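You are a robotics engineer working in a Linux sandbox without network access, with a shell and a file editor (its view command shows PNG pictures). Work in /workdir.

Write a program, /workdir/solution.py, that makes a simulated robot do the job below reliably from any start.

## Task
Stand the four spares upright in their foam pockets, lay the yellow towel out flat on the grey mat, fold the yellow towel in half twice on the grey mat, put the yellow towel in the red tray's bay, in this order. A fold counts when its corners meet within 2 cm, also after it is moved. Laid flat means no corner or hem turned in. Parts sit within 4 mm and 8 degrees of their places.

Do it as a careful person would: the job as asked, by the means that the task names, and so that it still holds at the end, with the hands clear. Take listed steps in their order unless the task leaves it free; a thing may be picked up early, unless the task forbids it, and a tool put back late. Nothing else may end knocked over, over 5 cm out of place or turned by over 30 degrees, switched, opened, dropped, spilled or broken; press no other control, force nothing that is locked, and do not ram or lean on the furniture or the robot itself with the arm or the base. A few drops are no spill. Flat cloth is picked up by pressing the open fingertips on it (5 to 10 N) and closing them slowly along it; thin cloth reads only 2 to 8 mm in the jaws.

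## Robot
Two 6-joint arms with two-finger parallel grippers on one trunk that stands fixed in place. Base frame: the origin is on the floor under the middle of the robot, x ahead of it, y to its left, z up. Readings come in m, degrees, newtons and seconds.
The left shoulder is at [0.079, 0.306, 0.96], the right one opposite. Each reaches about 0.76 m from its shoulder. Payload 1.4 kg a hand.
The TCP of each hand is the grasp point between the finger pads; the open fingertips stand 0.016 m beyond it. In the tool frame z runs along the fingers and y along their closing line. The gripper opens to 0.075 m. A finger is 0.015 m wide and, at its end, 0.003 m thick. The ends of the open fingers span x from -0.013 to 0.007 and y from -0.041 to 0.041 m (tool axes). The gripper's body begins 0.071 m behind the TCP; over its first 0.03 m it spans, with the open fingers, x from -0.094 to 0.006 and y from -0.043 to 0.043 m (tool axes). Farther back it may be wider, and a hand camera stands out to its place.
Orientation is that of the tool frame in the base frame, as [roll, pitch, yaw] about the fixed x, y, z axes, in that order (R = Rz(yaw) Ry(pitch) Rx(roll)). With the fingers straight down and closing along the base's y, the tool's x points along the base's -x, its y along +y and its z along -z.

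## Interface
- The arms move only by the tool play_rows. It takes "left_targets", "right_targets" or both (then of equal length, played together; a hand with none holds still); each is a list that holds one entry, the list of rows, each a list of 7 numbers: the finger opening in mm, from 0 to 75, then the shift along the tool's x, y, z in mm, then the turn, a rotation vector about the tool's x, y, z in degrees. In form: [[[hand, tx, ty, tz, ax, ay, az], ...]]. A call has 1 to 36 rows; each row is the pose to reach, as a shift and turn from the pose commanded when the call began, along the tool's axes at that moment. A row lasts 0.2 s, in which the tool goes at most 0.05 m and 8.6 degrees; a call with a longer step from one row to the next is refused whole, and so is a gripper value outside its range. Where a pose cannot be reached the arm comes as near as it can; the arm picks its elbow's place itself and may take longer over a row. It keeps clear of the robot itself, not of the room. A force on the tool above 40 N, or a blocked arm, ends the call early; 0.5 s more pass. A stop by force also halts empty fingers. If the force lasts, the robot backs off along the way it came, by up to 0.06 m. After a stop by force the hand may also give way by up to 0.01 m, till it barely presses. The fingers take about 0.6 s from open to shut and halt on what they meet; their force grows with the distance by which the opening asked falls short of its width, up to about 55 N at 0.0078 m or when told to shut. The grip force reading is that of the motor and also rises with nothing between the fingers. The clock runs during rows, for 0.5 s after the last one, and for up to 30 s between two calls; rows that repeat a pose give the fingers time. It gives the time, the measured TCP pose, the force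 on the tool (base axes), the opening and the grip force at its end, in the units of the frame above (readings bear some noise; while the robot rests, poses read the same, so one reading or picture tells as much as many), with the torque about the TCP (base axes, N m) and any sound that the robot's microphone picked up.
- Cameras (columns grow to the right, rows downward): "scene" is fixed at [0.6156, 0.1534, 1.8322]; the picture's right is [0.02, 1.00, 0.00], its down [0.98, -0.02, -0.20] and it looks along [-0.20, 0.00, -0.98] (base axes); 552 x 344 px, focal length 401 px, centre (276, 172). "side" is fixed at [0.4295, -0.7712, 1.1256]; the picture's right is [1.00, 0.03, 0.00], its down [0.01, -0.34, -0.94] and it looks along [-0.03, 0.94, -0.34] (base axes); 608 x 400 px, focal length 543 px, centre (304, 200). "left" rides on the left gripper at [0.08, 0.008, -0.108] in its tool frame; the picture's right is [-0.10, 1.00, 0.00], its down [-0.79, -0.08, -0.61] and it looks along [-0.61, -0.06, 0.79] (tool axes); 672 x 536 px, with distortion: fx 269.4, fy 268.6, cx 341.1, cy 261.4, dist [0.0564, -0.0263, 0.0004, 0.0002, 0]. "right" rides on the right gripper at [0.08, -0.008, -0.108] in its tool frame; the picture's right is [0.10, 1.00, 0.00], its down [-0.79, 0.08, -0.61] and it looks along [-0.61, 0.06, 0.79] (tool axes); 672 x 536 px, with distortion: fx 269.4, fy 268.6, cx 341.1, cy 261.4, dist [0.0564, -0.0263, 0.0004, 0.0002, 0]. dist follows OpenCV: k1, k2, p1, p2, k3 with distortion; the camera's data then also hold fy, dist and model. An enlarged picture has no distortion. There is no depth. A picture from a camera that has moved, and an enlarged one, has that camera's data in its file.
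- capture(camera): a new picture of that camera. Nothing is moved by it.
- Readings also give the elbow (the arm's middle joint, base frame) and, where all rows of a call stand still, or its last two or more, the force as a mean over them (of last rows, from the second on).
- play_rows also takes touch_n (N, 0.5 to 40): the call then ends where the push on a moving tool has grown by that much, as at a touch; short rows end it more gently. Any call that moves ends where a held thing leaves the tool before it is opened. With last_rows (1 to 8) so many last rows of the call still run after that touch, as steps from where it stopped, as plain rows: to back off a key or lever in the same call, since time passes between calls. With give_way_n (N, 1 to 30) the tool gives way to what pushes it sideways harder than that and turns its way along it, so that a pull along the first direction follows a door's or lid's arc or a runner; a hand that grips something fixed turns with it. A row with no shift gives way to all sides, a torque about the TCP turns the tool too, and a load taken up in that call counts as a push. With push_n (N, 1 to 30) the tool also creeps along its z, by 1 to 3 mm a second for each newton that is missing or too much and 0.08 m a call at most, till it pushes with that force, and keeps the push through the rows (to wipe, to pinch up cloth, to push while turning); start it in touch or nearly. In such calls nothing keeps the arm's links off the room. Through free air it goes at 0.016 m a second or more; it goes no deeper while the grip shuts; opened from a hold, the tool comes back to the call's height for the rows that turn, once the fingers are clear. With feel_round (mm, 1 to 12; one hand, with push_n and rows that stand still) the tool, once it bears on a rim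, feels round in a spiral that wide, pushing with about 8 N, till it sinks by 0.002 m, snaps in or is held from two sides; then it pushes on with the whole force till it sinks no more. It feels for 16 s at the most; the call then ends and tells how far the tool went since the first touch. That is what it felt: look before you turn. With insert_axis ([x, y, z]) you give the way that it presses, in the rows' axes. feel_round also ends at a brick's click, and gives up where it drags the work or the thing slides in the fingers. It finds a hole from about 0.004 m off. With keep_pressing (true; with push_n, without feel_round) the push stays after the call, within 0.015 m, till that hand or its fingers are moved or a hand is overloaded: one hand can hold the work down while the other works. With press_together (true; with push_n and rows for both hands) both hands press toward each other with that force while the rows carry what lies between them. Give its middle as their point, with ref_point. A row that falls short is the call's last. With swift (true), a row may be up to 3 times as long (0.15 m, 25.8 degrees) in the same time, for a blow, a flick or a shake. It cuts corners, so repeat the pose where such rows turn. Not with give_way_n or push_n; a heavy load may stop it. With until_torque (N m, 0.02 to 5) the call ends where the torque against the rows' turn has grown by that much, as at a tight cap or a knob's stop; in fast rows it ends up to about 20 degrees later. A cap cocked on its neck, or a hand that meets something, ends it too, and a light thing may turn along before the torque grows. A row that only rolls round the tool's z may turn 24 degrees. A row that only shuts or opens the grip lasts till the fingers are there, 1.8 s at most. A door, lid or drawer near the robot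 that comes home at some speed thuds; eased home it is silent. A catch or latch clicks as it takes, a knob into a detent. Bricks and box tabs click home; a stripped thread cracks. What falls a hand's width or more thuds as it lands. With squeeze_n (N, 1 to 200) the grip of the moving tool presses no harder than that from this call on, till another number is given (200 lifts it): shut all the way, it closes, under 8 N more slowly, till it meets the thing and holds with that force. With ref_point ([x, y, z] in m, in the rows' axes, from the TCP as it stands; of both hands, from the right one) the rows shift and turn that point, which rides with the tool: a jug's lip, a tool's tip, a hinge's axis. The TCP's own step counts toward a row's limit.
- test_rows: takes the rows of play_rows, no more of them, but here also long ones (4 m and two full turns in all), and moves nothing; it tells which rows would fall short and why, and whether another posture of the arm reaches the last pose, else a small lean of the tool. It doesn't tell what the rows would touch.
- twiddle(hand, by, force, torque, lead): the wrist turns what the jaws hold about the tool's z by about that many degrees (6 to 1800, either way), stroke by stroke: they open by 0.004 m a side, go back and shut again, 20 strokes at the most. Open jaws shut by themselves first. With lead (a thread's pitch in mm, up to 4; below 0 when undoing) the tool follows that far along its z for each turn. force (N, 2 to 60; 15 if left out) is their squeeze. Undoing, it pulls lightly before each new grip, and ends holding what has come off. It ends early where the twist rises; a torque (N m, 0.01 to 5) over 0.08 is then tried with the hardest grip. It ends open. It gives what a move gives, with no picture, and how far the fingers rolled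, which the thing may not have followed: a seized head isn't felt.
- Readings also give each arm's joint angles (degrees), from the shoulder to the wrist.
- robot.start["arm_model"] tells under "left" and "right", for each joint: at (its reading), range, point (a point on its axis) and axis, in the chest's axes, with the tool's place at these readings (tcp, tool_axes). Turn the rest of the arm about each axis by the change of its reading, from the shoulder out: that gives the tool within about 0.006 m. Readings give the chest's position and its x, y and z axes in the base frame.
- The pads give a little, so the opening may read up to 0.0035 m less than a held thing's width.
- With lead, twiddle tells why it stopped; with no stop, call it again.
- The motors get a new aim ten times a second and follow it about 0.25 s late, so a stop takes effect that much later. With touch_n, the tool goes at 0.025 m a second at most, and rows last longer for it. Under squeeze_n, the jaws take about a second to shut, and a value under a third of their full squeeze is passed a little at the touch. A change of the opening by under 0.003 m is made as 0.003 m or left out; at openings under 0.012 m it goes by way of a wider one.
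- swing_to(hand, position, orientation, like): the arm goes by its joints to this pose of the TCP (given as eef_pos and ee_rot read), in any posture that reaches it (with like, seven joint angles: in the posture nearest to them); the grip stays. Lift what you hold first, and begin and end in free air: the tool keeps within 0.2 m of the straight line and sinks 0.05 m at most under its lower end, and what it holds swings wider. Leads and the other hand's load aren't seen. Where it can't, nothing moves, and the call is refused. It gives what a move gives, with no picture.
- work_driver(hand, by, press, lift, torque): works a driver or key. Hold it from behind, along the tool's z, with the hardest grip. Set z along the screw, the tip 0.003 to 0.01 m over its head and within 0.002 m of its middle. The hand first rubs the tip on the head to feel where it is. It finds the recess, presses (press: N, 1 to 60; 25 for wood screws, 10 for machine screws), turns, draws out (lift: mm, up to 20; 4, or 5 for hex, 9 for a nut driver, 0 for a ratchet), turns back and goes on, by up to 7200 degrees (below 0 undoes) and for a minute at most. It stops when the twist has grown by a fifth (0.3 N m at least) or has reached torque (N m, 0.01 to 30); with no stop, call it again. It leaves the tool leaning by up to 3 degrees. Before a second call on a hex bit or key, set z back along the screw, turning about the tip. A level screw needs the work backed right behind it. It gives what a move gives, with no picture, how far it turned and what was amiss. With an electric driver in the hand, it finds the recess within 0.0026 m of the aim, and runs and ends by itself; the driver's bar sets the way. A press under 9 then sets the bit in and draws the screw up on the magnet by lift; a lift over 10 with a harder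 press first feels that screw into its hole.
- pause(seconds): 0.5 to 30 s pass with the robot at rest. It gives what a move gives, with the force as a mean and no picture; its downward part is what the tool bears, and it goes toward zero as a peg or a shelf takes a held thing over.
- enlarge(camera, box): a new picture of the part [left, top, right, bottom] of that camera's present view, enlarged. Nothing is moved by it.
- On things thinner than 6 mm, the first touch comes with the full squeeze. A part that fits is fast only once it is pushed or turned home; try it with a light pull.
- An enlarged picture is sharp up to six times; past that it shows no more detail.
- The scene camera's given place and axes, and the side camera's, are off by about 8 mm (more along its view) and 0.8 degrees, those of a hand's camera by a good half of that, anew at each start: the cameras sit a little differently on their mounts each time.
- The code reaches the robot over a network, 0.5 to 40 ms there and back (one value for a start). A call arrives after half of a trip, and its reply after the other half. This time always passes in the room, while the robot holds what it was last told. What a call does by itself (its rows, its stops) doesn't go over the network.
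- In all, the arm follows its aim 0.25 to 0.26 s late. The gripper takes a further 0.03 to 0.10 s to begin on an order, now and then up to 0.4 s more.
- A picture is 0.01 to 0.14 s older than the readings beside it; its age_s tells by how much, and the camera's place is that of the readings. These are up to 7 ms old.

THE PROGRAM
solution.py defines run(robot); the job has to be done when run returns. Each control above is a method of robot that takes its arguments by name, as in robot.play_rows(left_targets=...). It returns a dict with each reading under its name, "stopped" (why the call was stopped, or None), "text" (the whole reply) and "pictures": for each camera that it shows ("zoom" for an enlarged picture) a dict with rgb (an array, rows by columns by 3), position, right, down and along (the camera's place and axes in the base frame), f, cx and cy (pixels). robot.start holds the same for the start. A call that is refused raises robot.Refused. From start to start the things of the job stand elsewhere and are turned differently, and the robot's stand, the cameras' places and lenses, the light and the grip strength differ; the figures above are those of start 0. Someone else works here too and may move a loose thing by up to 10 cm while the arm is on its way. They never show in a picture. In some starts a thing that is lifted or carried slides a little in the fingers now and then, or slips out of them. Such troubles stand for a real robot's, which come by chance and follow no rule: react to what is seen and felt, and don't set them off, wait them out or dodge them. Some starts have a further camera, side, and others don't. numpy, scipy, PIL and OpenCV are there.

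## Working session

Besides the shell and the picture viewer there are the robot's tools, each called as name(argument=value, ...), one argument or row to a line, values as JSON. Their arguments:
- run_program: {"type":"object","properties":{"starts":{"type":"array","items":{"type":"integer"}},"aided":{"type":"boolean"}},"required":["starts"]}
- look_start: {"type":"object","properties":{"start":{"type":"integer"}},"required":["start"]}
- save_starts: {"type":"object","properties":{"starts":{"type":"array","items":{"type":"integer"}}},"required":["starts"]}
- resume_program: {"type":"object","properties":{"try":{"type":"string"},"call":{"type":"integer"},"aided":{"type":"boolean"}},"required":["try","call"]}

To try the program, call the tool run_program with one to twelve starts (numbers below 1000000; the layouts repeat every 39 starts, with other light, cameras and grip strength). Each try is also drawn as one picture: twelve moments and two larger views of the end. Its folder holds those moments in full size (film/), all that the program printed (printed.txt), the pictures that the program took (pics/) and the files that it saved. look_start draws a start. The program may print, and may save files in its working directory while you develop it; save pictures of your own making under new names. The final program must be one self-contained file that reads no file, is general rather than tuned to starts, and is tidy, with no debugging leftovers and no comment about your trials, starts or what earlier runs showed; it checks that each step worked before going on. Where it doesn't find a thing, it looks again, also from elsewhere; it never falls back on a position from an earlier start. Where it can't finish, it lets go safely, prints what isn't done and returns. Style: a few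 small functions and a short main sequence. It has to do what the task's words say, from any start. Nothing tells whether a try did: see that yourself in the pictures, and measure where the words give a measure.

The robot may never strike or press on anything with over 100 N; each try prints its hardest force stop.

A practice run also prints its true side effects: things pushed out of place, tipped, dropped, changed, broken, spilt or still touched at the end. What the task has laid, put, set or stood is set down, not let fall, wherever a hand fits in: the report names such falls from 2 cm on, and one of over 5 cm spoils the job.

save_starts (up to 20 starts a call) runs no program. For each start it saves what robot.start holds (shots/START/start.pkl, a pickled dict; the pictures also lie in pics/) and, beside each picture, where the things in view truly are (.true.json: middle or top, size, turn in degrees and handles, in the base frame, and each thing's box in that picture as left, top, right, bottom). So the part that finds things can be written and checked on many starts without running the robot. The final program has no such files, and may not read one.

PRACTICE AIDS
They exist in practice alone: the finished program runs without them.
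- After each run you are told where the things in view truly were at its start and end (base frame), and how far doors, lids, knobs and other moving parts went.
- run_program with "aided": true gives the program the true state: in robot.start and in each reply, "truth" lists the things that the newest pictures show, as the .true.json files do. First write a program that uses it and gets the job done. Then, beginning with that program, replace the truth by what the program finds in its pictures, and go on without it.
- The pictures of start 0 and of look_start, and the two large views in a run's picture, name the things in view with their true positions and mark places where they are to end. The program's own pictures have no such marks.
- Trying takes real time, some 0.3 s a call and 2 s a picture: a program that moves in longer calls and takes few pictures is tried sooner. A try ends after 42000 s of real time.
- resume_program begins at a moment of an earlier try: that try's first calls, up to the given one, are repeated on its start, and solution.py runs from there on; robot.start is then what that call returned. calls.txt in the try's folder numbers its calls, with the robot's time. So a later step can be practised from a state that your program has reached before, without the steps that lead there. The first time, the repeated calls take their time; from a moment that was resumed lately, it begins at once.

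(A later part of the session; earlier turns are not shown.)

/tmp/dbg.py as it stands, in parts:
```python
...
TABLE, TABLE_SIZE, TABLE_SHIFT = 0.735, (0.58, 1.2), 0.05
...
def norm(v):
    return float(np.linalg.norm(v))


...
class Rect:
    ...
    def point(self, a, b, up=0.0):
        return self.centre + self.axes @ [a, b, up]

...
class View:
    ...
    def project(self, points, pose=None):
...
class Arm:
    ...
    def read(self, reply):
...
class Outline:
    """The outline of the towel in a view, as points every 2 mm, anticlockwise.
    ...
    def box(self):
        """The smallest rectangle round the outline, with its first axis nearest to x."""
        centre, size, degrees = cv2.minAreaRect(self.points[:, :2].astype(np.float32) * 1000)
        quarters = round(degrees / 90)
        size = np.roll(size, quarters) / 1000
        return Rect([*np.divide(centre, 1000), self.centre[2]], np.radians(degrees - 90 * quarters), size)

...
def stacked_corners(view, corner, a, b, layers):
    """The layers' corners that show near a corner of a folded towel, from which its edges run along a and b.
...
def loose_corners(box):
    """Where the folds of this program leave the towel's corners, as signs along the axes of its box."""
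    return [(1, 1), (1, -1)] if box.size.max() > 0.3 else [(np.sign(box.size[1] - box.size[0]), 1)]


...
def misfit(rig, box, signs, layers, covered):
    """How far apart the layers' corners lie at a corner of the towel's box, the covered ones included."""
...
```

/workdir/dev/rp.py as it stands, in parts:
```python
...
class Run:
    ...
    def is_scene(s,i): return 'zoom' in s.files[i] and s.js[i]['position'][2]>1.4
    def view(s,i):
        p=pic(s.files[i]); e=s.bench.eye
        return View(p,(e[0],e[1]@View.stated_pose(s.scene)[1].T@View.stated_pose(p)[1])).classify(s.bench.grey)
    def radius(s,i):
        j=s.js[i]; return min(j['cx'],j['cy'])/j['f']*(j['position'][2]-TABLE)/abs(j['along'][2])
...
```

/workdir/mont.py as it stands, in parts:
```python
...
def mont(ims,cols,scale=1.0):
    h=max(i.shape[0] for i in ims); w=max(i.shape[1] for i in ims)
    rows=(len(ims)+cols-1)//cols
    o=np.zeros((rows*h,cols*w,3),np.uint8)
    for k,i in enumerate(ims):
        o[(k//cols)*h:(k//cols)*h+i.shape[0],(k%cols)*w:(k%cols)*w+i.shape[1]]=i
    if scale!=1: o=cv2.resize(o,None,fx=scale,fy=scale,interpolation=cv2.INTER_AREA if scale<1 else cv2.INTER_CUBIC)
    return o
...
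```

```bash
cd /workdir; cat src/c_arm.py
```

```text
# ---------------------------------------------------------------- arms

JOINTS = [0, 1, 3, 4, 5, 6]
BACKLASH = np.radians([0.22, 0.0, 0.0, 0.2, 0.0, 0.47])
SLACK = np.radians([0.3, 1.32, 0.95, 0.8, 0.5, 0.5]) + BACKLASH  # how far a joint trails its command
STIFFNESS = np.array([80.0, 80.0, 80.0, 10.0, 10.0, 10.0])       # N m per radian
CAMERA = np.array([0.087, 0.0, -0.133])                          # in tool axes, from the fingertips


class Chain:
    """The kinematics of one arm, up to the middle between its fingertips."""

    def __init__(self, start, hand, error=np.zeros(12)):
        model, chest = start["arm_model"][hand], np.array(start["chest position"])
        points, axes = np.array(model["point"])[JOINTS] + chest, np.array(model["axis"])[JOINTS]
        tool = Rotation.from_matrix(np.transpose(model["tool_axes"])).as_matrix()
        self.home = np.radians(model["at"])[JOINTS] - error[:6]
        self.range = np.radians(model["range"])[JOINTS].T
        # An arm that is truly bent further than it reads cannot stretch its elbow and wrist as far.
        bent, margins = np.clip(error[1:4].sum(), 0, 0.14), np.radians([[1, 1, 20, 1, 1, 1], [4, 4, 30, 4, 4, 4]])
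        margins[:, 2] = 2 * np.arccos(np.cos(margins[:, 2] / 2) - 0.37 * bent)
        self.safe, self.easy = (self.range + [m, -m[0] - 2 * bent * np.eye(6)[3]] for m in margins)
        self.tip = shifted((model["tcp"] + chest + FINGERTIP * tool[:, 2], tool), error[6:], points[0])
        self.points = np.array([shifted((p, tool), error[6:], points[0])[0] for p in points])
        self.axes = np.array([turn(error[9:]) @ unit(a) for a in axes])

    def links(self, q):
        """The fingertip pose at these joint angles, and the places and axes of the joints."""
        R, t, points, axes = np.eye(3), np.zeros(3), [], []
        for point, axis, angle in zip(self.points, self.axes, q - self.home):
            points.append(R @ point + t)
            axes.append(R @ axis)
            R = R @ turn(axis * angle)
            t = points[-1] - R @ point
        return compose((t, R), self.tip), np.array(points), axes

    def pose(self, q):
        """The fingertip pose at these joint angles, and its Jacobian."""
        pose, points, axes = self.links(q)
        return pose, np.c_[np.cross(axes, pose[0] - points), axes].T

    def solve(self, goal, q=None, limits=None):
        """Joint angles that reach the goal's position and, as nearly as the arm can, its orientation."""
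        low, high = self.easy if limits is None else limits
        q = np.clip(self.guess(goal) if q is None else q, low, high)
        for weights in np.repeat([[1.0, 0.02], [1.0, 0.007]], 3, axis=1):
            for _ in range(30):
                (p, R), J = self.pose(q)
                error = np.r_[weights * np.r_[goal[0] - p, angle_of(goal[1] @ R.T)], np.zeros(6)]
                slopes = np.r_[J * weights[:, None], 0.07 * weights[3] * np.eye(6)]
                step = lsq_linear(slopes, error, (low - q, high - q), "bvls").x
                q = q + step * min(1, 0.3 / (np.abs(step).max() + 1e-9))
                if np.abs(step).max() < 3e-4:
                    break
        return q

    def guess(self, goal):
        q = np.radians([0.0, 45, 80, 50, 90, 0])
        q[0] = bearing(goal[0] - self.points[0]) * self.axes[0, 2]
        (_, R), J = self.pose(q)
        q[5] = angle_of(goal[1] @ R.T) @ J[3:, 5]
        return q


class Arm:
    """One arm: its readings, what it was last told, and what its camera has shown of its errors."""

    def __init__(self, start, hand):
        self.start, self.hand = start, hand
        self.stated = self.true = Chain(start, hand)
        self.base = self.stated.points[0]
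        # Errors of the six joints, of the base's pose and of the camera's mount.
        self.error = np.zeros(18)
        self.doubt = spread([0.015] + [0.035] * 5, [0.015, 0.015, 0.004], [0.004, 0.004, 0.012],
                            [0.005] * 3, [0.006] * 3)
        self.play, self.strain, self.sag = np.zeros(6), np.zeros(6), np.radians([0, -0.22, -0.25, 0, 0, 0])
        self.read(start)
        self.command, self.aim, self.q_seen = self.reading, self.pose, self.q
        self.opening, self.grey, self.stuck, self.blocked = 0.075, None, False, []
        self.leftmost = 0.52  # how far the joints may go toward the wall, until the bench has been seen

    def read(self, reply):
        R = Rotation.from_euler("xyz", reply[self.hand + "_ee_rot"], degrees=True).as_matrix()
        self.reading = reply[self.hand + "_eef_pos"] + FINGERTIP * R[:, 2], R
        self.angles = [float(angle) for angle in reply[self.hand + "_joint angles"]]
        self.q = self.stated.solve(self.reading, np.radians(self.angles)[JOINTS], self.stated.range) - self.play
        self.pose = self.true.pose(self.q)[0]
        self.width, self.squeeze = reply[self.hand + "_grip_width"], reply[self.hand + "_gripper_force"]
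        self.force = np.array(reply[self.hand + "_force"])  #dbg

    def off_the_wall(self, q):
        """These joint angles, or others that shift the hand far enough to keep its wrist and camera off the wall."""
        (p, R), points, _ = self.true.links(q)
        excess = max(points[:, 1].max(), (p + R @ CAMERA)[1] - 0.01) - self.leftmost
        return self.true.solve((p - excess * Y, R), q, self.true.safe) if excess > 0 else q

    def reaches(self, goal, slant=0.02):
        (p, R), _ = self.true.pose(self.off_the_wall(self.true.solve(goal)))
        return norm(p - goal[0]) < 0.002 and norm(angle_of(R @ goal[1].T)) < slant

    def commands(self, path, forces):
        """Poses to command so that the soft joints follow the path and press with these forces."""
        lag = self.stated.solve(self.command, self.q, self.stated.range) - self.q - self.strain - self.sag
        lag = np.clip(lag, -1.6 * SLACK, 1.6 * SLACK)
        low, high, poses = np.minimum(-SLACK, lag), np.maximum(SLACK, lag), []
        for before, q, force in zip([self.q] + path, path, forces):
            lag = np.clip(lag + 12 * (q - before), low, high)
            self.strain = self.true.pose(q)[1][:3].T @ force / STIFFNESS
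            told = np.clip(q + lag + self.strain + self.sag, *(self.stated.range + [[0.01], [-0.01]]))
            poses.append(self.stated.pose(told)[0])
        self.play = BACKLASH * np.clip(lag / SLACK, -1, 1)
        return poses

    def row(self, pose, opening):
        (p0, R0), (p, R) = self.command, pose
        shift = R0.T @ (p - p0 - FINGERTIP * (R - R0)[:, 2])
        return np.r_[opening * 1000, shift * 1000, np.degrees(angle_of(R0.T @ R))].tolist()

    def camera(self, picture):
        """The camera's believed pose, and how it depends on the errors."""
        (eye, axes), (p, R) = View.stated_pose(picture), self.reading
        mount = R.T @ (eye - p), R.T @ axes
        mount = shifted(mount, self.error[12:], mount[0])
        (p, R), J = self.true.pose(self.q)
        eye = p + R @ mount[0]
        slopes = np.c_[lever(eye - p) @ J, lever(eye - self.base), np.kron(np.eye(2), R)]
        return (eye, R @ mount[1]), slopes

    def finger_offset(self, pictures):
        """How far from their stated place, in tool axes, the pictures show the ends of the open fingers."""
        view, (p, R) = View(pictures[-1]), self.reading
        light = cv2.GaussianBlur(np.float32([picture["rgb"] for picture in pictures]).max((0, 3)), (0, 0), 0.5)
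        ends = np.array([p + R @ [0.007, side * (self.width / 2 + 0.0015), 0] for side in (-1, 1)])
        patch, found = np.stack(np.meshgrid(np.arange(-30, 30, 0.25), np.arange(-26, 36, 0.25)), -1), []
        for pixel in view.project(ends):
            values = view.sample(light, pixel + patch)
            blobs = ndimage.label(values < np.percentile(values, [4, 50]).mean())[0]
            rows, columns = np.nonzero(blobs == np.bincount(blobs[-1], blobs[-1] > 0).argmax())
            found.append(pixel + [patch[0, columns[rows < rows.min() + 6], 0].mean(), patch[rows.min(), 0, 1]])
        a, b = view.rays(found)
        depths = np.linalg.lstsq(np.c_[-a, b], ends[1] - ends[0], rcond=None)[0]
        return R.T @ (view.pose[0] + np.c_[a, b] @ depths / 2 - ends.mean(0))

    def learn_fingers(self, offset):
        slopes = np.c_[np.zeros((3, 12)), -lever(np.array([-0.075, 0, 0.124]))[:3]]
        left_over = spread([0.0006] * 3)
        self.learn(slopes, slopes @ self.doubt @ slopes.T + left_over, offset - slopes @ self.error, left_over)

    def learn(self, slopes, prior, change, left_over):
        """Kalman update from a fit that began with this prior and ended at change with left_over doubt."""
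        gain = self.doubt @ slopes.T @ np.linalg.inv(prior)
        self.error = self.error + gain @ change
        self.doubt = self.doubt - gain @ (prior - left_over) @ gain.T
        self.true = Chain(self.start, self.hand, self.error[:12])
        self.pose = self.true.pose(self.q)[0]


def lever(arm):
    """How a small shift and turn about a pivot move a point at this distance from it."""
    return np.block([[np.eye(3), np.cross(np.eye(3), arm).T], [np.zeros((3, 3)), np.eye(3)]])


def between(a, b, share):
    return a[0] + (b[0] - a[0]) * share, a[1] @ turn(angle_of(a[1].T @ b[1]) * share)


def around(base, a, b, share):
    """A point on the way from a to b that swings round the base."""
    start, end = (complex(*(p - base)[:2]) for p in (a, b))
    swung = np.angle(start) + share * np.angle(end / start)
    reach = abs(start) + share * (abs(end) - abs(start))
    return at_height(base + reach * heading(swung), a[2] + share * (b[2] - a[2]))


def rows_needed(a, b):
    return max(norm(b[0] - a[0]) / 0.046, norm(angle_of(a[1].T @ b[1])) / 0.146)


class Rig:
    """The robot: moves both arms in the frame of the bench, and takes located pictures."""

    def __init__(self, robot):
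        self.robot, self.t = robot, 0.0
        self.arm = {hand: Arm(robot.start, hand) for hand in HANDS}
        self.scene = robot.start["pictures"]["scene"]
        self.bench, self.terrain, self.spares, self.missed = None, None, make_spares(), []

    def call(self, control, **arguments):
        try:
            reply = getattr(self.robot, control)(**arguments)
        except self.robot.Refused as refusal:
            raise Trouble(f"the robot refused {control}: {refusal}") from refusal
        if "left_eef_pos" in reply:
            for arm in self.arm.values():
                arm.read(reply)
                if reply.get("stopped"):
                    arm.command, arm.strain = arm.reading, np.zeros(6)
        self.last = reply  #dbg
        self.t = reply.get("t", self.t)
        if "truth" in reply: self.truth = {**getattr(self, "truth", {}), **{t["name"]: t for t in reply["truth"]}}  #dbg
        return reply

    def play(self, paths, openings=None, forces=None, **options):
        """Follows joint paths of equal length."""
        count = len(next(iter(paths.values())))
        plans, rows = {}, {hand: [] for hand in paths}
        for hand, path in paths.items():
            arm = self.arm[hand]
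            push = np.broadcast_to((forces or {}).get(hand, 0.0), (count, 3))
            plans[hand] = [arm.command] + arm.commands(path, push)
            arm.aim = arm.true.pose(path[-1])[0]
        for i in range(count):
            parts = int(max(rows_needed(*plan[i:i + 2]) for plan in plans.values())) + 1
            for hand, plan in plans.items():
                opening = openings[hand][i] if openings else self.arm[hand].opening
                rows[hand] += [(between(*plan[i:i + 2], (k + 1) / parts), opening) for k in range(parts)]
        while rows[hand]:
            turned = [max(norm(self.arm[h].row(*rows[h][k])[4:]) for h in rows) for k in range(len(rows[hand]))]
            length = min(36, np.argmax(np.r_[turned, 180] > 165))
            self.send({h: r[:length] for h, r in rows.items()}, **options)
            rows = {h: r[length:] for h, r in rows.items()}
        for hand in paths: a = self.arm[hand]; note(f"   t={self.t} {hand} p={a.pose[0]} e={np.round((a.pose[0] - a.aim[0]) * 1000, 1)} r={np.degrees(angle_of(a.pose[1] @ a.aim[1].T)).round(1)} tilt={np.degrees(tilt(-a.pose[1][:, 2])):.0f} F={a.force} w={a.width} g={a.squeeze} dq={np.degrees(a.q - paths[hand][-1]).round(1)}")  #dbg

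    def send(self, rows, **options):
        """Plays one call of poses with openings, and makes sure that it ran to its end."""
        targets = {hand + "_targets": [[self.arm[hand].row(*row) for row in rows[hand]]] for hand in rows}
        reply = self.call("play_rows", **targets, **options)
        short = any("out of reach" in key for key in reply)
        for hand, (*_, (pose, opening)) in rows.items():
            arm = self.arm[hand]
            arm.opening = opening
            if short:
                self.regain(hand)
            elif not reply["stopped"]:
                arm.command = pose
            elif "left the tool" not in reply["stopped"]:
                arm.blocked.append(arm.aim)
            arm.stuck = short
        if short or reply["stopped"]:
            note("SHORT" if short else "STOP", self.t, reply["stopped"], [v for k, v in reply.items() if "out of reach" in k])  #dbg
            raise Trouble("a move was stopped" if reply["stopped"] else "an arm cannot go there")

    def regain(self, hand):
        """Commands a hand afresh, since a call that fell short leaves its last command unknown.

        If the hand cannot stay where it is, it goes a little up, and outward or to its own side."""
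        arm = self.arm[hand]
        (p, R), arm.command, arm.strain = arm.reading, arm.reading, np.zeros(6)
        angles = Rotation.from_matrix(R).as_euler("xyz", degrees=True).tolist()
        outward = unit(unit(at_height(p - arm.base, 0)) + X)
        for shift in (0.004 * Z, 0.03 * Z + 0.02 * outward, 0.03 * Z + 0.04 * SIDE[hand] * Y)[arm.stuck:]:
            with contextlib.suppress(Trouble):
                self.call("swing_to", hand=hand, position=(p + shift - FINGERTIP * R[:, 2]).tolist(),
                          orientation=angles, like=arm.angles)
                arm.command = p + shift, R
                note("   regained", shift)  #dbg
                break

    def move(self, ways, step=0.04, swing=False, opening=None, **options):
        """Takes each hand through its poses: along straight lines, or round its base with swing."""
        ways = {hand: way if isinstance(way, list) else [way] for hand, way in ways.items()}
        paths = {hand: [self.arm[hand].q] for hand in ways}
        legs = list(zip(*ways.values()))
        for goals in legs:
            ends = {}
            for hand, goal in zip(ways, goals):
                chain = self.arm[hand].true
                ends[hand] = [(q, chain.pose(q)[0]) for q in (paths[hand][-1], chain.solve(goal))]
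            length = max(max(norm(b[0] - a[0]) / step, np.abs(q1 - q0).max() / 0.14)
                         for (q0, a), (q1, b) in ends.values())
            shares = np.linspace(0, 1, int(length) + 2)[1:]
            if goals is legs[-1] and length * step > 0.012:
                shares = np.r_[shares[:-1], 1 - shares[0] * np.array([0.4, 0.12, 0])]
            for hand, ((q0, a), (q1, b)) in ends.items():
                chain = self.arm[hand].true
                for share in shares:
                    q, p = q0 + (q1 - q0) * share, a[0] + (b[0] - a[0]) * share
                    if swing:
                        p = around(self.arm[hand].base, a[0], b[0], share)
                    q = chain.solve((p, chain.pose(q)[0][1]), q, chain.safe)
                    paths[hand].append(self.arm[hand].off_the_wall(q))
        for hand in ways if opening is not None else ():
            self.arm[hand].opening = opening
        self.play({hand: path[1:] for hand, path in paths.items()}, **options)

    def travel(self, goals, height=TRAVEL, **options):
        """Goes up to a safe height, across, and down to the goals."""
        ways = {}
        for hand, (p, R) in goals.items():
            here, turned = self.arm[hand].pose
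            ways[hand] = [(at_height(here, max(here[2], height)), turned), (at_height(p, max(p[2], height)), R), (p, R)]
        legs = [k for k in range(3) if k == 1 or any(
            norm(way[k][0] - (way[1][0] if k else self.arm[hand].pose[0])) > 0.005 for hand, way in ways.items())]
        self.move({hand: [way[k] for k in legs] for hand, way in ways.items()}, 0.045, swing=True, **options)

    def settle(self, goals, tolerance):
        """Repeats the move for the hands that have not got there."""
        off = {hand: goal for hand, goal in goals.items() if norm(self.arm[hand].pose[0] - goal[0]) > tolerance}
        if off:
            self.move(off)

    def lift(self, hands, height, **options):
        self.move({h: (self.arm[h].pose[0] + height * Z, self.arm[h].aim[1]) for h in hands}, **options)

    def grip(self, hands, opening, **options):
        targets = {hand + "_targets": [[[opening * 1000] + [0.0] * 6]] for hand in hands}
        self.call("play_rows", **targets, **options)
        for hand in hands:
            self.arm[hand].opening = opening
        note("   grip", self.t, [(self.arm[h].width, self.arm[h].squeeze) for h in hands], self.last["stopped"])  #dbg

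    def park(self, hands=HANDS):
        """Swings the hands aside, out of the scene camera's view of the bench."""
        ways = {}
        for hand in hands:
            arm = self.arm[hand]
            room = np.clip((arm.leftmost - arm.base[1] - 0.01) / 0.31, 0, 0.97)
            out = heading({"left": np.arcsin(room), "right": -0.26}[hand])
            goal = at_height(arm.base + 0.22 * out, 0.98)
            if norm(arm.pose[0] - goal) > 0.02:
                ways[hand] = goal, hand_down(np.cross(Z, out))
        if ways:
            self.travel(ways)

    def look(self, hand):
        """A picture from a hand, located on the bench by its edges; this also corrects the arm's model."""
        arm = self.arm[hand]
        picture = self.call("capture", camera=hand)["pictures"][hand]
        drift = min(1.0, np.abs(arm.q - arm.q_seen).max() / 0.5)
        arm.doubt, arm.q_seen = arm.doubt + drift * spread([0.004] * 6, [0.001] * 3, [0] * 9), arm.q
        pose, slopes = arm.camera(picture)
        prior = slopes @ arm.doubt @ slopes.T + spread([0.0005] * 3, [0.002] * 3)
        view, edges = View(picture, pose), self.bench.edges(pose[0])
        arm.grey = view.classify(view.find_grey(self.bench.mat.centre, 0.42) if arm.grey is None else arm.grey).grey
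        reaches = (48, 32, 20, 12, 6, 3) if np.trace(prior[3:, 3:]) > 0.03 ** 2 else (16, 10, 6, 3)
        change, left_over, agreeing = fit_edges(view, lambda x: (shifted(pose, x, pose[0]), edges), prior, reaches)
        before = arm.pose  #dbg
        if len(agreeing) >= 20:
            arm.learn(slopes, prior, change, left_over)
            view.pose = shifted(pose, change, pose[0])
        note("   look", hand, len(agreeing), "d", ((arm.pose[0] - before[0]) * 1000).round(1), np.degrees(change[3:]).round(1), "sd", (np.sqrt(np.diag(left_over))[:3] * 1000).round(1))  #dbg
        self.keep(picture, view, hand)  #dbg
        return view

    def get_bearings(self):
        """Finds the bench, and from above it where each hand and its fingertips truly are."""
        self.park()
        self.bench = Bench(self.call("capture", camera="scene")["pictures"]["scene"])
        for arm in self.arm.values():
            arm.leftmost = self.bench.table.corners()[2:, 1].min() - 0.05
        pictures = {hand: [] for hand in HANDS}
        for ahead, aside, up, twist in ((-0.1, 0.16, 0.2, 0.3), (-0.05, 0.15, 0.13, -0.3), (-0.08, 0.15, 0.11, 0.1)):
            middle = self.bench.mat.centre + [ahead, -0.03, up]
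            self.move({h: (middle + SIDE[h] * aside * Y, hand_down(heading(np.pi / 2 - SIDE[h] * twist)))
                       for h in HANDS}, 0.045, swing=True, opening=0.075)
            for hand in HANDS:
                pictures[hand].append(self.look(hand).picture)
        for hand, arm in self.arm.items():
            arm.learn_fingers(arm.finger_offset(pictures[hand]))
            note("FINGERS", hand, (arm.finger_offset(pictures[hand]) * 1000).round(1))  #dbg

    def enlarge(self, camera, view, centre, radius):
        """An enlarged picture of what a camera, located by this view, sees around a point."""
        pixels = view.project(centre + radius * np.r_[view.pose[1].T[:2], -view.pose[1].T[:2]])
        box = np.clip([pixels.min(0), pixels.max(0)], 0, view.limit + 1).round().astype(int)
        if (box[1] - box[0]).min() < 10:
            raise Trouble("a place is out of the camera's view")
        picture = self.call("enlarge", camera=camera, box=box.ravel().tolist())["pictures"]["zoom"]
        pose = view.pose[0], view.pose[1] @ View.stated_pose(view.picture)[1].T @ View.stated_pose(picture)[1]
        closer = View(picture, pose).classify(self.bench.grey if camera == "scene" else view.grey)
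        self.keep(picture, closer, "zoom" if camera == "scene" else "near")  #dbg
        return closer

    def overview(self, centre, radius):
        return self.enlarge("scene", View(self.scene, self.bench.eye), centre, radius)

    def keep(self, picture, view, tag):  #dbg
        self.kept = getattr(self, "kept", 0) + 1  #dbg
        pickle.dump(dict(picture=picture, pose=view.pose, grey=view.grey, spares={s.name: s.pose for s in self.spares}, bench=dict(eye=self.bench.eye, **{n: (r.centre, r.yaw, r.size) for n, r in vars(self.bench).items() if isinstance(r, Rect)}), t=self.t, truth=getattr(self, "truth", None), arms={h: dict(pose=a.pose, reading=a.reading, width=a.width, error=a.error) for h, a in self.arm.items()}), open(f"v{self.kept:03d}_{tag}.pkl", "wb"))  #dbg
        note("   view", self.kept, tag)  #dbg
```

```bash
cd /workdir; ls runs/035_start38 | head; sed -n 1,3p runs/035_start38/calls.txt; awk '$2>405 && $2<450' runs/035_start38/calls.txt | cut -c1-260; for r in 028 029 030 031 032 033 034 035; do for d in runs/${r}_*; do echo -n "$(basename $d):$(tail -1 $d/calls.txt | awk '{print int($2)}')@$(date -r $d/calls.txt +%H:%M) "; done; echo; done
```

```text
calls.txt
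film
film.png
pics
printed.txt
solution.py
1 2.8 s play_rows
2 2.8 s capture
3 7.7 s play_rows
259 405.7 s play_rows
260 407.7 s play_rows
261 413.5 s play_rows
262 414.4 s play_rows
263 414.4 s enlarge
264 414.4 s enlarge
265 414.6 s enlarge
266 414.7 s enlarge
267 422.1 s play_rows
268 422.1 s capture
269 423.7 s play_rows
270 424.5 s play_rows
271 425.8 s play_rows
272 429.2 s play_rows
273 429.9 s play_rows
274 431.6 s play_rows
275 436.4 s play_rows
276 436.4 s capture
277 438.2 s play_rows
278 439.1 s play_rows
279 440.0 s play_rows
280 440.8 s play_rows
281 442.7 s play_rows
282 447.5 s play_rows
283 447.5 s enlarge
284 447.5 s enlarge
285 447.7 s enlarge
028_*:@ 
029_*:@ 
030_start11:712@00:00 030_start14:663@00:00 030_start15:607@00:00 030_start18:506@00:00 030_start20:693@00:00 030_start23:732@00:00 030_start24:514@00:00 030_start25:727@00:00 030_start46:707@00:00 030_start52:199@00:00 030_start61:532@00:00 030_start8:578@00:00 
031_start26:4@00:00 031_start27:905@00:00 031_start28:1043@00:00 031_start29:543@00:00 031_start30:513@00:00 031_start31:4@00:00 031_start32:391@00:00 031_start33:529@00:00 031_start34:543@00:00 031_start35:768@00:00 031_start36:421@00:00 031_start37:1050@00:00 
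032_start28:39@00:00 
033_*:@ 
034_start0:378@00:00 034_start1:350@00:00 034_start12:360@00:00 034_start13:338@00:00 034_start14:387@00:00 034_start2:396@00:00 034_start26:353@00:00 034_start27:272@00:00 034_start28:281@00:00 034_start31:392@00:00 034_start32:264@00:00 034_start36:248@00:00 
035_start197:1088@00:00 035_start202:597@00:00 035_start204:453@00:00 035_start205:1458@00:00 035_start206:639@00:00 035_start208:1412@00:00 035_start209:888@00:00 035_start213:487@00:00 035_start215:1405@00:00 035_start221:449@00:00 035_start226:1349@00:00 035_start38:1480@00:00 tail: cannot open 'runs/028_*/calls.txt' for reading: No such file or directory
date: 'runs/028_*/calls.txt': No such file or directory
tail: cannot open 'runs/029_*/calls.txt' for reading: No such file or directory
date: 'runs/029_*/calls.txt': No such file or directory
tail: cannot open 'runs/033_*/calls.txt' for reading: No such file or directory
date: 'runs/033_*/calls.txt': No such file or directory
```

```bash
cd /workdir; cat dev/t46.py | head -40; cat > dev/t76.py <<'E'
exec(open('dev/rp.py').read())
class R: pass
for d in sys.argv[1:]:
    r=Run(d); print('==',d,r.bench.mat.centre[:2])
    for i in range(1,len(r.files)-3):
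        if 'left' in r.files[i] and 'left' in r.files[i+1] or ('left' in r.files[i] and r.is_scene(i+1) and 'left' in r.files[i+2]):
            k=i+1 if 'left' in r.files[i+1] else i+2
            def tool(j):
                C=np.c_[j['right'],j['down'],j['along']]; M=np.c_[[-.1,1,0],[-.79,-.08,-.61],[-.61,-.06,.79]]
                T=C@np.linalg.inv(M); return np.array(j['position'])-T@[.08,.008,-.124],T
            (p,T),(q,U)=tool(r.js[i]),tool(r.js[k])
            if q[1]-p[1]>.25 and U[1,2]<-.6 and r.is_scene(k+1):
                line=f"{i} t={r.times[i]:.0f} p {p[:2].round(2)} pitch {np.degrees(np.arcsin(T[0,2])):.0f} camx {T[0,0]:.1f} end {q.round(3)} z {U[:,2].round(2)}"
                try:
                    o=Outline(r.view(k+1)); b=o.box(); line+=f" box {(b.size*1000).round()}"
                    if r.is_scene(k+3) and r.radius(k+3)<.12:
                        rig=R(); rig.bench=r.bench; rig.kept=0; rig.overview=lambda c,rad:r.view(k+3)
                        line+=f" misfit {1000*misfit(rig,b,loose_corners(b)[0],4,[]):.0f} (pic {k+3})"
                except Exception as e: line+=' err '+str(e)[:30]
                print('  ',line)
E
(timeout 100 python dev/t76.py 035_start{38,197,202,205} > /tmp/o1 2>&1 & timeout 100 python dev/t76.py 035_start{206,208,209,215,226} >/tmp/o2 2>&1; wait); cat /tmp/o1 /tmp/o2
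```

```text
# corner offsets (B,C,D relative to A) in the bundle's own frame, per step
import sys,re,glob,ast,itertools,numpy as np
def rot(a): return np.array([[np.cos(a),-np.sin(a)],[np.sin(a),np.cos(a)]])
for f in sorted(sum([glob.glob(f'runs/{r}_*/log.txt') for r in sys.argv[1:]],[])):
    step=None; order=None; out=[]; seen=set()
    for l in open(f):
        if l.startswith('STEP'): step=l.split()[1]; done=False; t=l.split()[2]
        m=re.search(r'(\[\[.*?\]\])',l) if l.startswith(('TOWEL','GLANCE')) else None
        if not m or step in (None,'spread_towel'): continue
        C=np.array(ast.literal_eval(m[1]),float); tag='end' if l.startswith('TOWEL') else ' '.join(l[7:].split(' [')[0].split()[:-1])
        if step=='fold_away':
            if tag=='drawn':
                far=np.argsort(C[:,2])[:2]; near=np.argsort(C[:,2])[2:]
                order=[max(far,key=lambda i:C[i,1]),max(near,key=lambda i:C[i,1]),min(near,key=lambda i:C[i,1]),min(far,key=lambda i:C[i,1])]
            if tag=='end' and order:
                A,B,Cc,D=C[order]; yaw=np.arctan2(*(A-D)[[1,0]])-np.pi/2; R=rot(yaw); A0=A
                print(f.split('/')[1],t,'fold1 B-A',((B-A)[:2]@R).round(),'C-D',((Cc-D)[:2]@R).round(),'yaw',round(np.degrees(yaw)))
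            continue
        if not order or tag not in ('placed','let go','end','closed'): continue
        A,B,Cc,D=C[order]
        if step in('stow',) or step=='turn_bundle' and tag=='end': R=rot(np.pi/2)
        s=[((p-A)[:2]@R).round().astype(int).tolist() for p in (B,Cc,D)]; sp=max(np.linalg.norm((a-b)[:2]) for a,b in itertools.combinations(C,2))
        if step=='fold_across' and tag=='closed': print('     closed C-D',((Cc-D)[:2]@R).round(), l.split(']]')[1].strip(), 'D',D); continue
        print(f"     {step[:6]:6} {tag:7} B,C,D {str(s):38} z {C[order][:,2].astype(int)} spread {sp:.0f}",'A moved '+str(((A-A0)[:2]@R).round()) if step=='fold_across' else '')
== 035_start38 [0.5249 0.0807]
   119 t=422 p [ 0.39 -0.07] pitch 13 camx -1.0 end [0.399 0.266 0.772] z [-0.02 -0.78 -0.63] box [140. 195.] misfit 25 (pic 123)
   159 t=748 p [ 0.4  -0.08] pitch 19 camx -0.9 end [0.396 0.254 0.769] z [-0.03 -0.78 -0.63] box [139. 198.] misfit 28 (pic 163)
   181 t=926 p [ 0.41 -0.09] pitch 27 camx -0.9 end [0.393 0.245 0.77 ] z [-0.01 -0.77 -0.64] box [148. 189.] misfit 31 (pic 185)
   228 t=1319 p [ 0.4  -0.08] pitch 19 camx -0.9 end [0.386 0.257 0.771] z [-0.02 -0.77 -0.65] box [149. 187.] misfit 54 (pic 232)
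== 035_start197 [0.4975 0.2266]
   106 t=434 p [0.38 0.07] pitch 1 camx -1.0 end [0.37  0.399 0.78 ] z [ 0.01 -0.8  -0.6 ] box [138. 197.] misfit 25 (pic 110)
   138 t=703 p [0.37 0.07] pitch 1 camx -1.0 end [0.374 0.398 0.781] z [-0.   -0.79 -0.61] box [149. 194.] misfit 29 (pic 142)
   178 t=1007 p [0.37 0.07] pitch 1 camx -1.0 end [0.375 0.405 0.781] z [ 0.01 -0.78 -0.63] box [137. 194.] misfit 17 (pic 182)
== 035_start202 [0.5374 0.1764]
   130 t=521 p [ 0.41 -0.  ] pitch 2 camx -1.0 end [0.407 0.336 0.779] z [ 0.05 -0.81 -0.59] box [145. 201.] misfit 31 (pic 134)
== 035_start205 [0.5476 0.1507]
   107 t=510 p [ 0.39 -0.01] pitch 5 camx -1.0 end [0.409 0.309 0.785] z [-0.03 -0.83 -0.57] box [139. 193.] misfit 20 (pic 111)
   131 t=690 p [ 0.4  -0.01] pitch 5 camx -1.0 end [0.412 0.304 0.787] z [-0.02 -0.83 -0.56] box [138. 192.] misfit 21 (pic 135)
   162 t=938 p [ 0.4  -0.01] pitch 5 camx -1.0 end [0.411 0.309 0.787] z [-0.03 -0.83 -0.56] box [137. 193.] misfit 28 (pic 166)
   184 t=1117 p [ 0.4  -0.01] pitch 5 camx -1.0 end [0.411 0.309 0.788] z [-0.03 -0.83 -0.56] box [144. 193.] misfit 24 (pic 188)
   214 t=1373 p [0.4 0. ] pitch -1 camx -1.0 end [0.414 0.313 0.786] z [-0.03 -0.82 -0.57] box [142. 195.] misfit 18 (pic 218)
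== 035_start206 [0.4408 0.1848]
   116 t=559 p [0.37 0.04] pitch 1 camx -1.0 end [0.377 0.363 0.779] z [-0.02 -0.8  -0.6 ] box [140. 191.] misfit 16 (pic 120)
== 035_start208 [0.5482 0.0801]
   114 t=421 p [ 0.39 -0.08] pitch 15 camx -1.0 end [0.404 0.261 0.783] z [ 0.01 -0.82 -0.57] box [146. 195.] misfit 25 (pic 118)
   157 t=849 p [ 0.4 -0.1] pitch 15 camx -1.0 end [0.412 0.235 0.783] z [ 0.02 -0.82 -0.57] box [139. 191.] misfit 25 (pic 161)
   208 t=1328 p [ 0.4  -0.06] pitch 15 camx -1.0 end [0.41  0.262 0.785] z [ 0.03 -0.83 -0.57] box [141. 193.] misfit 20 (pic 212)
== 035_start209 [0.3831 0.2223]
   118 t=463 p [0.37 0.03] pitch -1 camx -1.0 end [0.389 0.368 0.782] z [ 0.01 -0.82 -0.58] box [141. 193.] misfit 20 (pic 122)
   153 t=808 p [0.38 0.03] pitch -1 camx -1.0 end [0.389 0.364 0.784] z [ 0.03 -0.82 -0.57] box [143. 193.] misfit 16 (pic 157)
== 035_start215 [0.5015 0.1262]
   114 t=482 p [ 0.37 -0.01] pitch -1 camx -1.0 end [0.374 0.316 0.778] z [-0.01 -0.82 -0.58] box [139. 196.] misfit 34 (pic 118)
   149 t=810 p [ 0.36 -0.02] pitch -1 camx -1.0 end [0.375 0.304 0.78 ] z [-0.03 -0.81 -0.58] box [145. 195.] misfit 18 (pic 153)
   191 t=1225 p [ 0.37 -0.01] pitch -1 camx -1.0 end [0.366 0.312 0.782] z [-0.02 -0.82 -0.58] box [151. 194.] misfit 21 (pic 195)
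== 035_start226 [ 0.5483 -0.0063]
   102 t=389 p [ 0.4  -0.18] pitch 34 camx -0.8 end [0.418 0.143 0.77 ] z [-0.02 -0.78 -0.63] box [143. 189.] misfit 48 (pic 107)
   192 t=1258 p [ 0.4 -0.2] pitch 35 camx -0.8 end [0.404 0.149 0.769] z [ 0.01 -0.78 -0.63] box [144. 188.] misfit 11 (pic 197)
```

```bash
cd /workdir; for d in runs/03[014]_* runs/027_*; do f=$d/log.txt; [ -f $f ] && grep -E "^pinch left.* True 0.03 " $f | sed "s|^|$(basename $d) |" | cut -c1-140; done | head -70; grep -n "def hand_down" -A8 src/a_base.py
```

```text
030_start14 pinch left [-19, -166, 0] [0.0265 0.9996 0.    ] 0.0 True 0.03 pitch 0 lean 11
030_start14 pinch left [-11, -161, 0] [0.0026 1.     0.    ] 0.0 True 0.03 pitch 0 lean 11
030_start15 pinch left [-138, -160, 0] [0.0155 0.9999 0.    ] 0.0 True 0.03 pitch 0 lean 11
030_start20 pinch left [-113, -154, 0] [-0.0137  0.9999  0.    ] 0.0 True 0.03 pitch 0 lean 11
030_start25 pinch left [-106, -167, 0] [0.0286 0.9996 0.    ] 0.0 True 0.03 pitch 0 lean 11
030_start8 pinch left [-104, -158, 0] [0.0186 0.9998 0.    ] 0.0 True 0.03 pitch 0 lean 11
031_start27 pinch left [-116, -172, 0] [0.0298 0.9996 0.    ] 0.0 True 0.03 pitch 0 lean 11
031_start27 pinch left [-137, -176, 0] [0.0594 0.9982 0.    ] 0.0 True 0.03 pitch 0 lean 11
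031_start27 pinch left [-107, -162, 0] [0.0085 1.     0.    ] 0.0 True 0.03 pitch 0 lean 11
031_start28 pinch left [-146, -158, 0] [0.2369 0.9715 0.    ] 0.0 True 0.03 pitch 0 lean 11
031_start28 pinch left [-143, -164, 0] [0.2273 0.9738 0.    ] 0.0 True 0.03 pitch 0 lean 11
031_start29 pinch left [-132, -162, 0] [0.0102 0.9999 0.    ] 0.0 True 0.03 pitch 0 lean 11
031_start30 pinch left [-63, -162, 0] [0.0117 0.9999 0.    ] 0.0 True 0.03 pitch 0 lean 11
031_start33 pinch left [-140, -163, 0] [0.029  0.9996 0.    ] 0.0 True 0.03 pitch 0 lean 11
031_start34 pinch left [-122, -166, 0] [0.026  0.9997 0.    ] 0.0 True 0.03 pitch 0 lean 11
031_start35 pinch left [-114, -187, 0] [-0.0124  0.9999  0.    ] 0.0 True 0.03 pitch 0 lean 11
031_start37 pinch left [-109, -181, 0] [0.0325 0.9995 0.    ] 0.0 True 0.03 pitch 0 lean 11
031_start37 pinch left [-113, -175, 0] [0.0148 0.9999 0.    ] 0.0 True 0.03 pitch 0 lean 11
031_start37 pinch left [-117, -170, 0] [0.0292 0.9996 0.    ] 0.0 True 0.03 pitch 0 lean 11
031_start37 pinch left [-124, -174, 0] [0.0413 0.9991 0.    ] 0.0 True 0.03 pitch 0 lean 11
034_start0 pinch left [-152, -162, 0] [0.0531 0.9986 0.    ] 0.0 True 0.03 pitch 0 lean 11
034_start1 pinch left [-97, -164, 0] [0.0016 1.     0.    ] 0.0 True 0.03 pitch 0 lean 11
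034_start12 pinch left [-9, -168, 0] [0.0479 0.9989 0.    ] 0.0 True 0.03 pitch 0 lean 11
034_start13 pinch left [-140, -177, 0] [0.0341 0.9994 0.    ] 0.28 True 0.03 pitch 16 lean 11
034_start14 pinch left [-27, -171, 0] [0.033  0.9995 0.    ] 0.0 True 0.03 pitch 0 lean 11
034_start2 pinch left [-97, -160, 0] [-0.0072  1.      0.    ] 0.0 True 0.03 pitch 0 lean 11
027_start40 pinch left [-140, -163, 0] [0.0358 0.9994 0.    ] 0.0 True 0.03 pitch 0 lean 11
027_start41 pinch left [-117, -167, 0] [0.0016 1.     0.    ] 0.0 True 0.03 pitch 0 lean 11
027_start42 pinch left [-130, -145, 0] [0.0165 0.9999 0.    ] 0.0 True 0.03 pitch 0 lean 11
027_start44 pinch left [-75, -168, 0] [0.038  0.9993 0.    ] 0.0 True 0.03 pitch 0 lean 11
027_start48 pinch left [4, -157, 0] [-0.0593  0.9982  0.    ] 0.0 True 0.03 pitch 0 lean 11
027_start49 pinch left [-140, -164, 0] [0.0168 0.9999 0.    ] 0.14 True 0.03 pitch 8 lean 11
027_start53 pinch left [-26, -170, 0] [0.0265 0.9997 0.    ] 0.0 True 0.03 pitch 0 lean 11
105:def hand_down(closing, pitch=0.0):
106-    """The tool with its fingers down and closing along a level line, pitched about that line."""
107-    y = unit(at_height(closing, 0))
108-    return turn(-y * pitch) @ np.c_[np.cross(y, -Z), y, -Z]
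109-
110-
111-class Rect:
112-    """A level rectangle; its first axis points along yaw."""
113-
```

```bash
cd /workdir; cat > dev/t77.py <<'E'
exec(open('dev/rp.py').read())
ims=[]
for d,idx in (('197',(110,142,182)),('202',(134,)),('205',(111,135,166,188,218)),('206',(120,)),('208',(118,161,212)),('209',(122,157)),('215',(118,153,195)),('226',(197,)),('38',(123,))):
    r=Run('035_start'+d)
    for i in idx:
        o=Outline(r.view(i-2)); box=o.box(); signs=loose_corners(box)[0]
        corner,(a,b)=box.point(*box.size*signs/2),-box.axes.T[:2]*np.reshape(signs,(2,1)); corner[2]=TABLE
        v=r.view(i); pts=stacked_corners(v,corner,a,b,4)
        u,w=np.meshgrid(np.arange(-.015,.075,.0003),np.arange(-.015,.075,.0003))
        G=corner+w[...,None]*a+u[...,None]*b+.006*Z
        px=v.project(G).astype(np.float32); im=cv2.remap(v.picture['rgb'][...,::-1].copy(),px[...,0],px[...,1],cv2.INTER_LINEAR)
        im=np.clip(im*min(3,235/np.percentile(im,99)),0,255).astype(np.uint8)
        for p in pts: cv2.circle(im,(int(((p-corner)@b+.015)/.0003),int(((p-corner)@a+.015)/.0003)),3,(0,0,255),-1)
        for k in range(0,80,10): cv2.line(im,(int((k+15)/.3),0),(int((k+15)/.3),8),(255,255,255),1); cv2.line(im,(0,int((k+15)/.3)),(8,int((k+15)/.3)),(255,255,255),1)
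        cv2.putText(im,f"{d}:{i} {1000*max(norm((p-q)[:2]) for p in pts for q in pts):.0f}",(12,290),0,0.6,(0,0,255),2); ims.append(im)
cv2.imwrite('v/a.png',mont(ims,5)); print('ok')
E
timeout 100 python dev/t77.py; python dev/t46.py 034 030 027 | grep -E "fold1|fold_a +end" | cut -c1-130
```

```text
ok
027_start39 482.7 fold1 B-A [2. 7.] C-D [23. 17.] yaw -4
027_start40 471.3 fold1 B-A [-5.  8.] C-D [-4.  3.] yaw -2
     fold_a end     B,C,D [[-5, 7], [3, 2], [2, -4]]             z [ 3 10 13 19] spread 13 A moved [-2.  4.]
027_start41 386.0 fold1 B-A [-0.  4.] C-D [4. 3.] yaw -1
     fold_a end     B,C,D [[0, 3], [13, -3], [1, -13]]           z [ 3 12 17 23] spread 16 A moved [-1.  4.]
027_start42 464.2 fold1 B-A [1. 7.] C-D [6. 4.] yaw -2
     fold_a end     B,C,D [[1, 4], [13, 8], [0, -6]]             z [ 3 10 15 23] spread 19 A moved [-2. -1.]
027_start44 398.6 fold1 B-A [-1.  5.] C-D [2. 1.] yaw -2
     fold_a end     B,C,D [[-1, 2], [7, 5], [3, -7]]             z [ 3 10 16 21] spread 13 A moved [-0.  3.]
027_start48 443.9 fold1 B-A [-2.  8.] C-D [7. 6.] yaw 2
     fold_a end     B,C,D [[-2, 5], [10, 33], [-6, 1]]           z [ 3  7 15 37] spread 35 A moved [-1. -9.]
027_start49 370.9 fold1 B-A [-6.  7.] C-D [2. 3.] yaw -2
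     fold_a end     B,C,D [[-5, 5], [9, 14], [-7, 1]]            z [ 3  9 12 22] spread 21 A moved [-7. -2.]
027_start53 540.6 fold1 B-A [-0.  9.] C-D [-1.  1.] yaw -1
     fold_a end     B,C,D [[-2, 8], [4, 0], [-4, -8]]            z [ 3 10 18 23] spread 16 A moved [1. 8.]
027_start58 461.7 fold1 B-A [8. 5.] C-D [3. 2.] yaw -5
030_start11 421.8 fold1 B-A [-9. 13.] C-D [ 3. 11.] yaw -2
030_start11 674.8 fold1 B-A [-2.  8.] C-D [-3.  4.] yaw 1
030_start14 267.3 fold1 B-A [-2.  6.] C-D [-1.  9.] yaw -1
     fold_a end     B,C,D [[-2, 5], [2, 5], [-1, -7]]            z [ 3  8 15 24] spread 12 A moved [-4.  8.]
030_start14 596.2 fold1 B-A [-3.  7.] C-D [-2.  7.] yaw 0
     fold_a end     B,C,D [[-2, 5], [3, 6], [5, -6]]             z [ 5 12 17 21] spread 13 A moved [-5.  6.]
030_start15 475.2 fold1 B-A [-6.  7.] C-D [-4. 10.] yaw -1
     fold_a end     B,C,D [[-7, 6], [-2, 6], [-10, -4]]          z [ 5 12 18 31] spread 13 A moved [-1.  2.]
030_start18 390.5 fold1 B-A [-1.  2.] C-D [24. 16.] yaw 0
030_start20 309.1 fold1 B-A [-1.  4.] C-D [-2.  8.] yaw -1
     fold_a end     B,C,D [[-2, 3], [5, 13], [12, 5]]            z [ 3  9 14 15] spread 14 A moved [ 0. -4.]
030_start24 474.6 fold1 B-A [-13.  13.] C-D [5. 8.] yaw -2
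030_start25 165.9 fold1 B-A [-63.  98.] C-D [78.  2.] yaw -37
030_start25 357.3 fold1 B-A [-2.  5.] C-D [1. 7.] yaw -2
     fold_a end     B,C,D [[-3, 3], [8, 7], [4, -7]]             z [ 3  8 13 25] spread 15 A moved [-6.  3.]
030_start25 690.0 fold1 B-A [-6. 12.] C-D [-2.  9.] yaw -1
030_start46 614.0 fold1 B-A [-6.  4.] C-D [-2. 11.] yaw -2
     fold_a end     B,C,D [[-5, 4], [-1, -362], [2, -374]]       z [ 5 11 18  3] spread 378 A moved [0. 0.]
     fold_a end     B,C,D [[-5, 4], [0, -361], [3, -373]]        z [ 5 11 18  3] spread 377 A moved [0. 0.]
     fold_a end     B,C,D [[-5, 4], [0, -361], [4, -372]]        z [ 5 11 18  3] spread 376 A moved [0. 0.]
030_start8 364.8 fold1 B-A [1. 4.] C-D [-3.  7.] yaw -1
     fold_a end     B,C,D [[1, 5], [3, 6], [1, -6]]              z [ 4 10 16 24] spread 12 A moved [-2.  3.]
034_start0 246.8 fold1 B-A [5. 6.] C-D [3. 6.] yaw -3
     fold_a end     B,C,D [[5, 6], [18, 3], [12, -2]]            z [ 3 11 14 20] spread 18 A moved [-0.  5.]
034_start1 160.2 fold1 B-A [-3.  8.] C-D [-8.  5.] yaw 0
     fold_a end     B,C,D [[-2, 5], [-12, 26], [-10, 2]]         z [ 3  9 15 32] spread 29 A moved [-1.  1.]
034_start12 250.6 fold1 B-A [-1.  7.] C-D [-6. -0.] yaw -3
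     fold_a end     B,C,D [[-3, 5], [2, 1], [10, -14]]           z [ 3 11 15 17] spread 22 A moved [-0.  6.]
034_start13 159.5 fold1 B-A [-3.  5.] C-D [-3.  1.] yaw -2
     fold_a end     B,C,D [[-2, 5], [-8, 5], [-11, -12]]         z [ 5 11 21 35] spread 19 A moved [2. 3.]
034_start14 171.3 fold1 B-A [3. 7.] C-D [-1.  6.] yaw -2
     fold_a end     B,C,D [[3, 7], [12, 2], [8, -8]]             z [ 3  9 15 23] spread 16 A moved [-2.  5.]
034_start2 178.8 fold1 B-A [0. 7.] C-D [-2.  5.] yaw 1
     fold_a end     B,C,D [[0, 5], [-4, 17], [0, -4]]            z [ 3 12 17 34] spread 21 A moved [1. 4.]
034_start31 201.2 fold1 B-A [-5. -0.] C-D [-9.  3.] yaw -3
```

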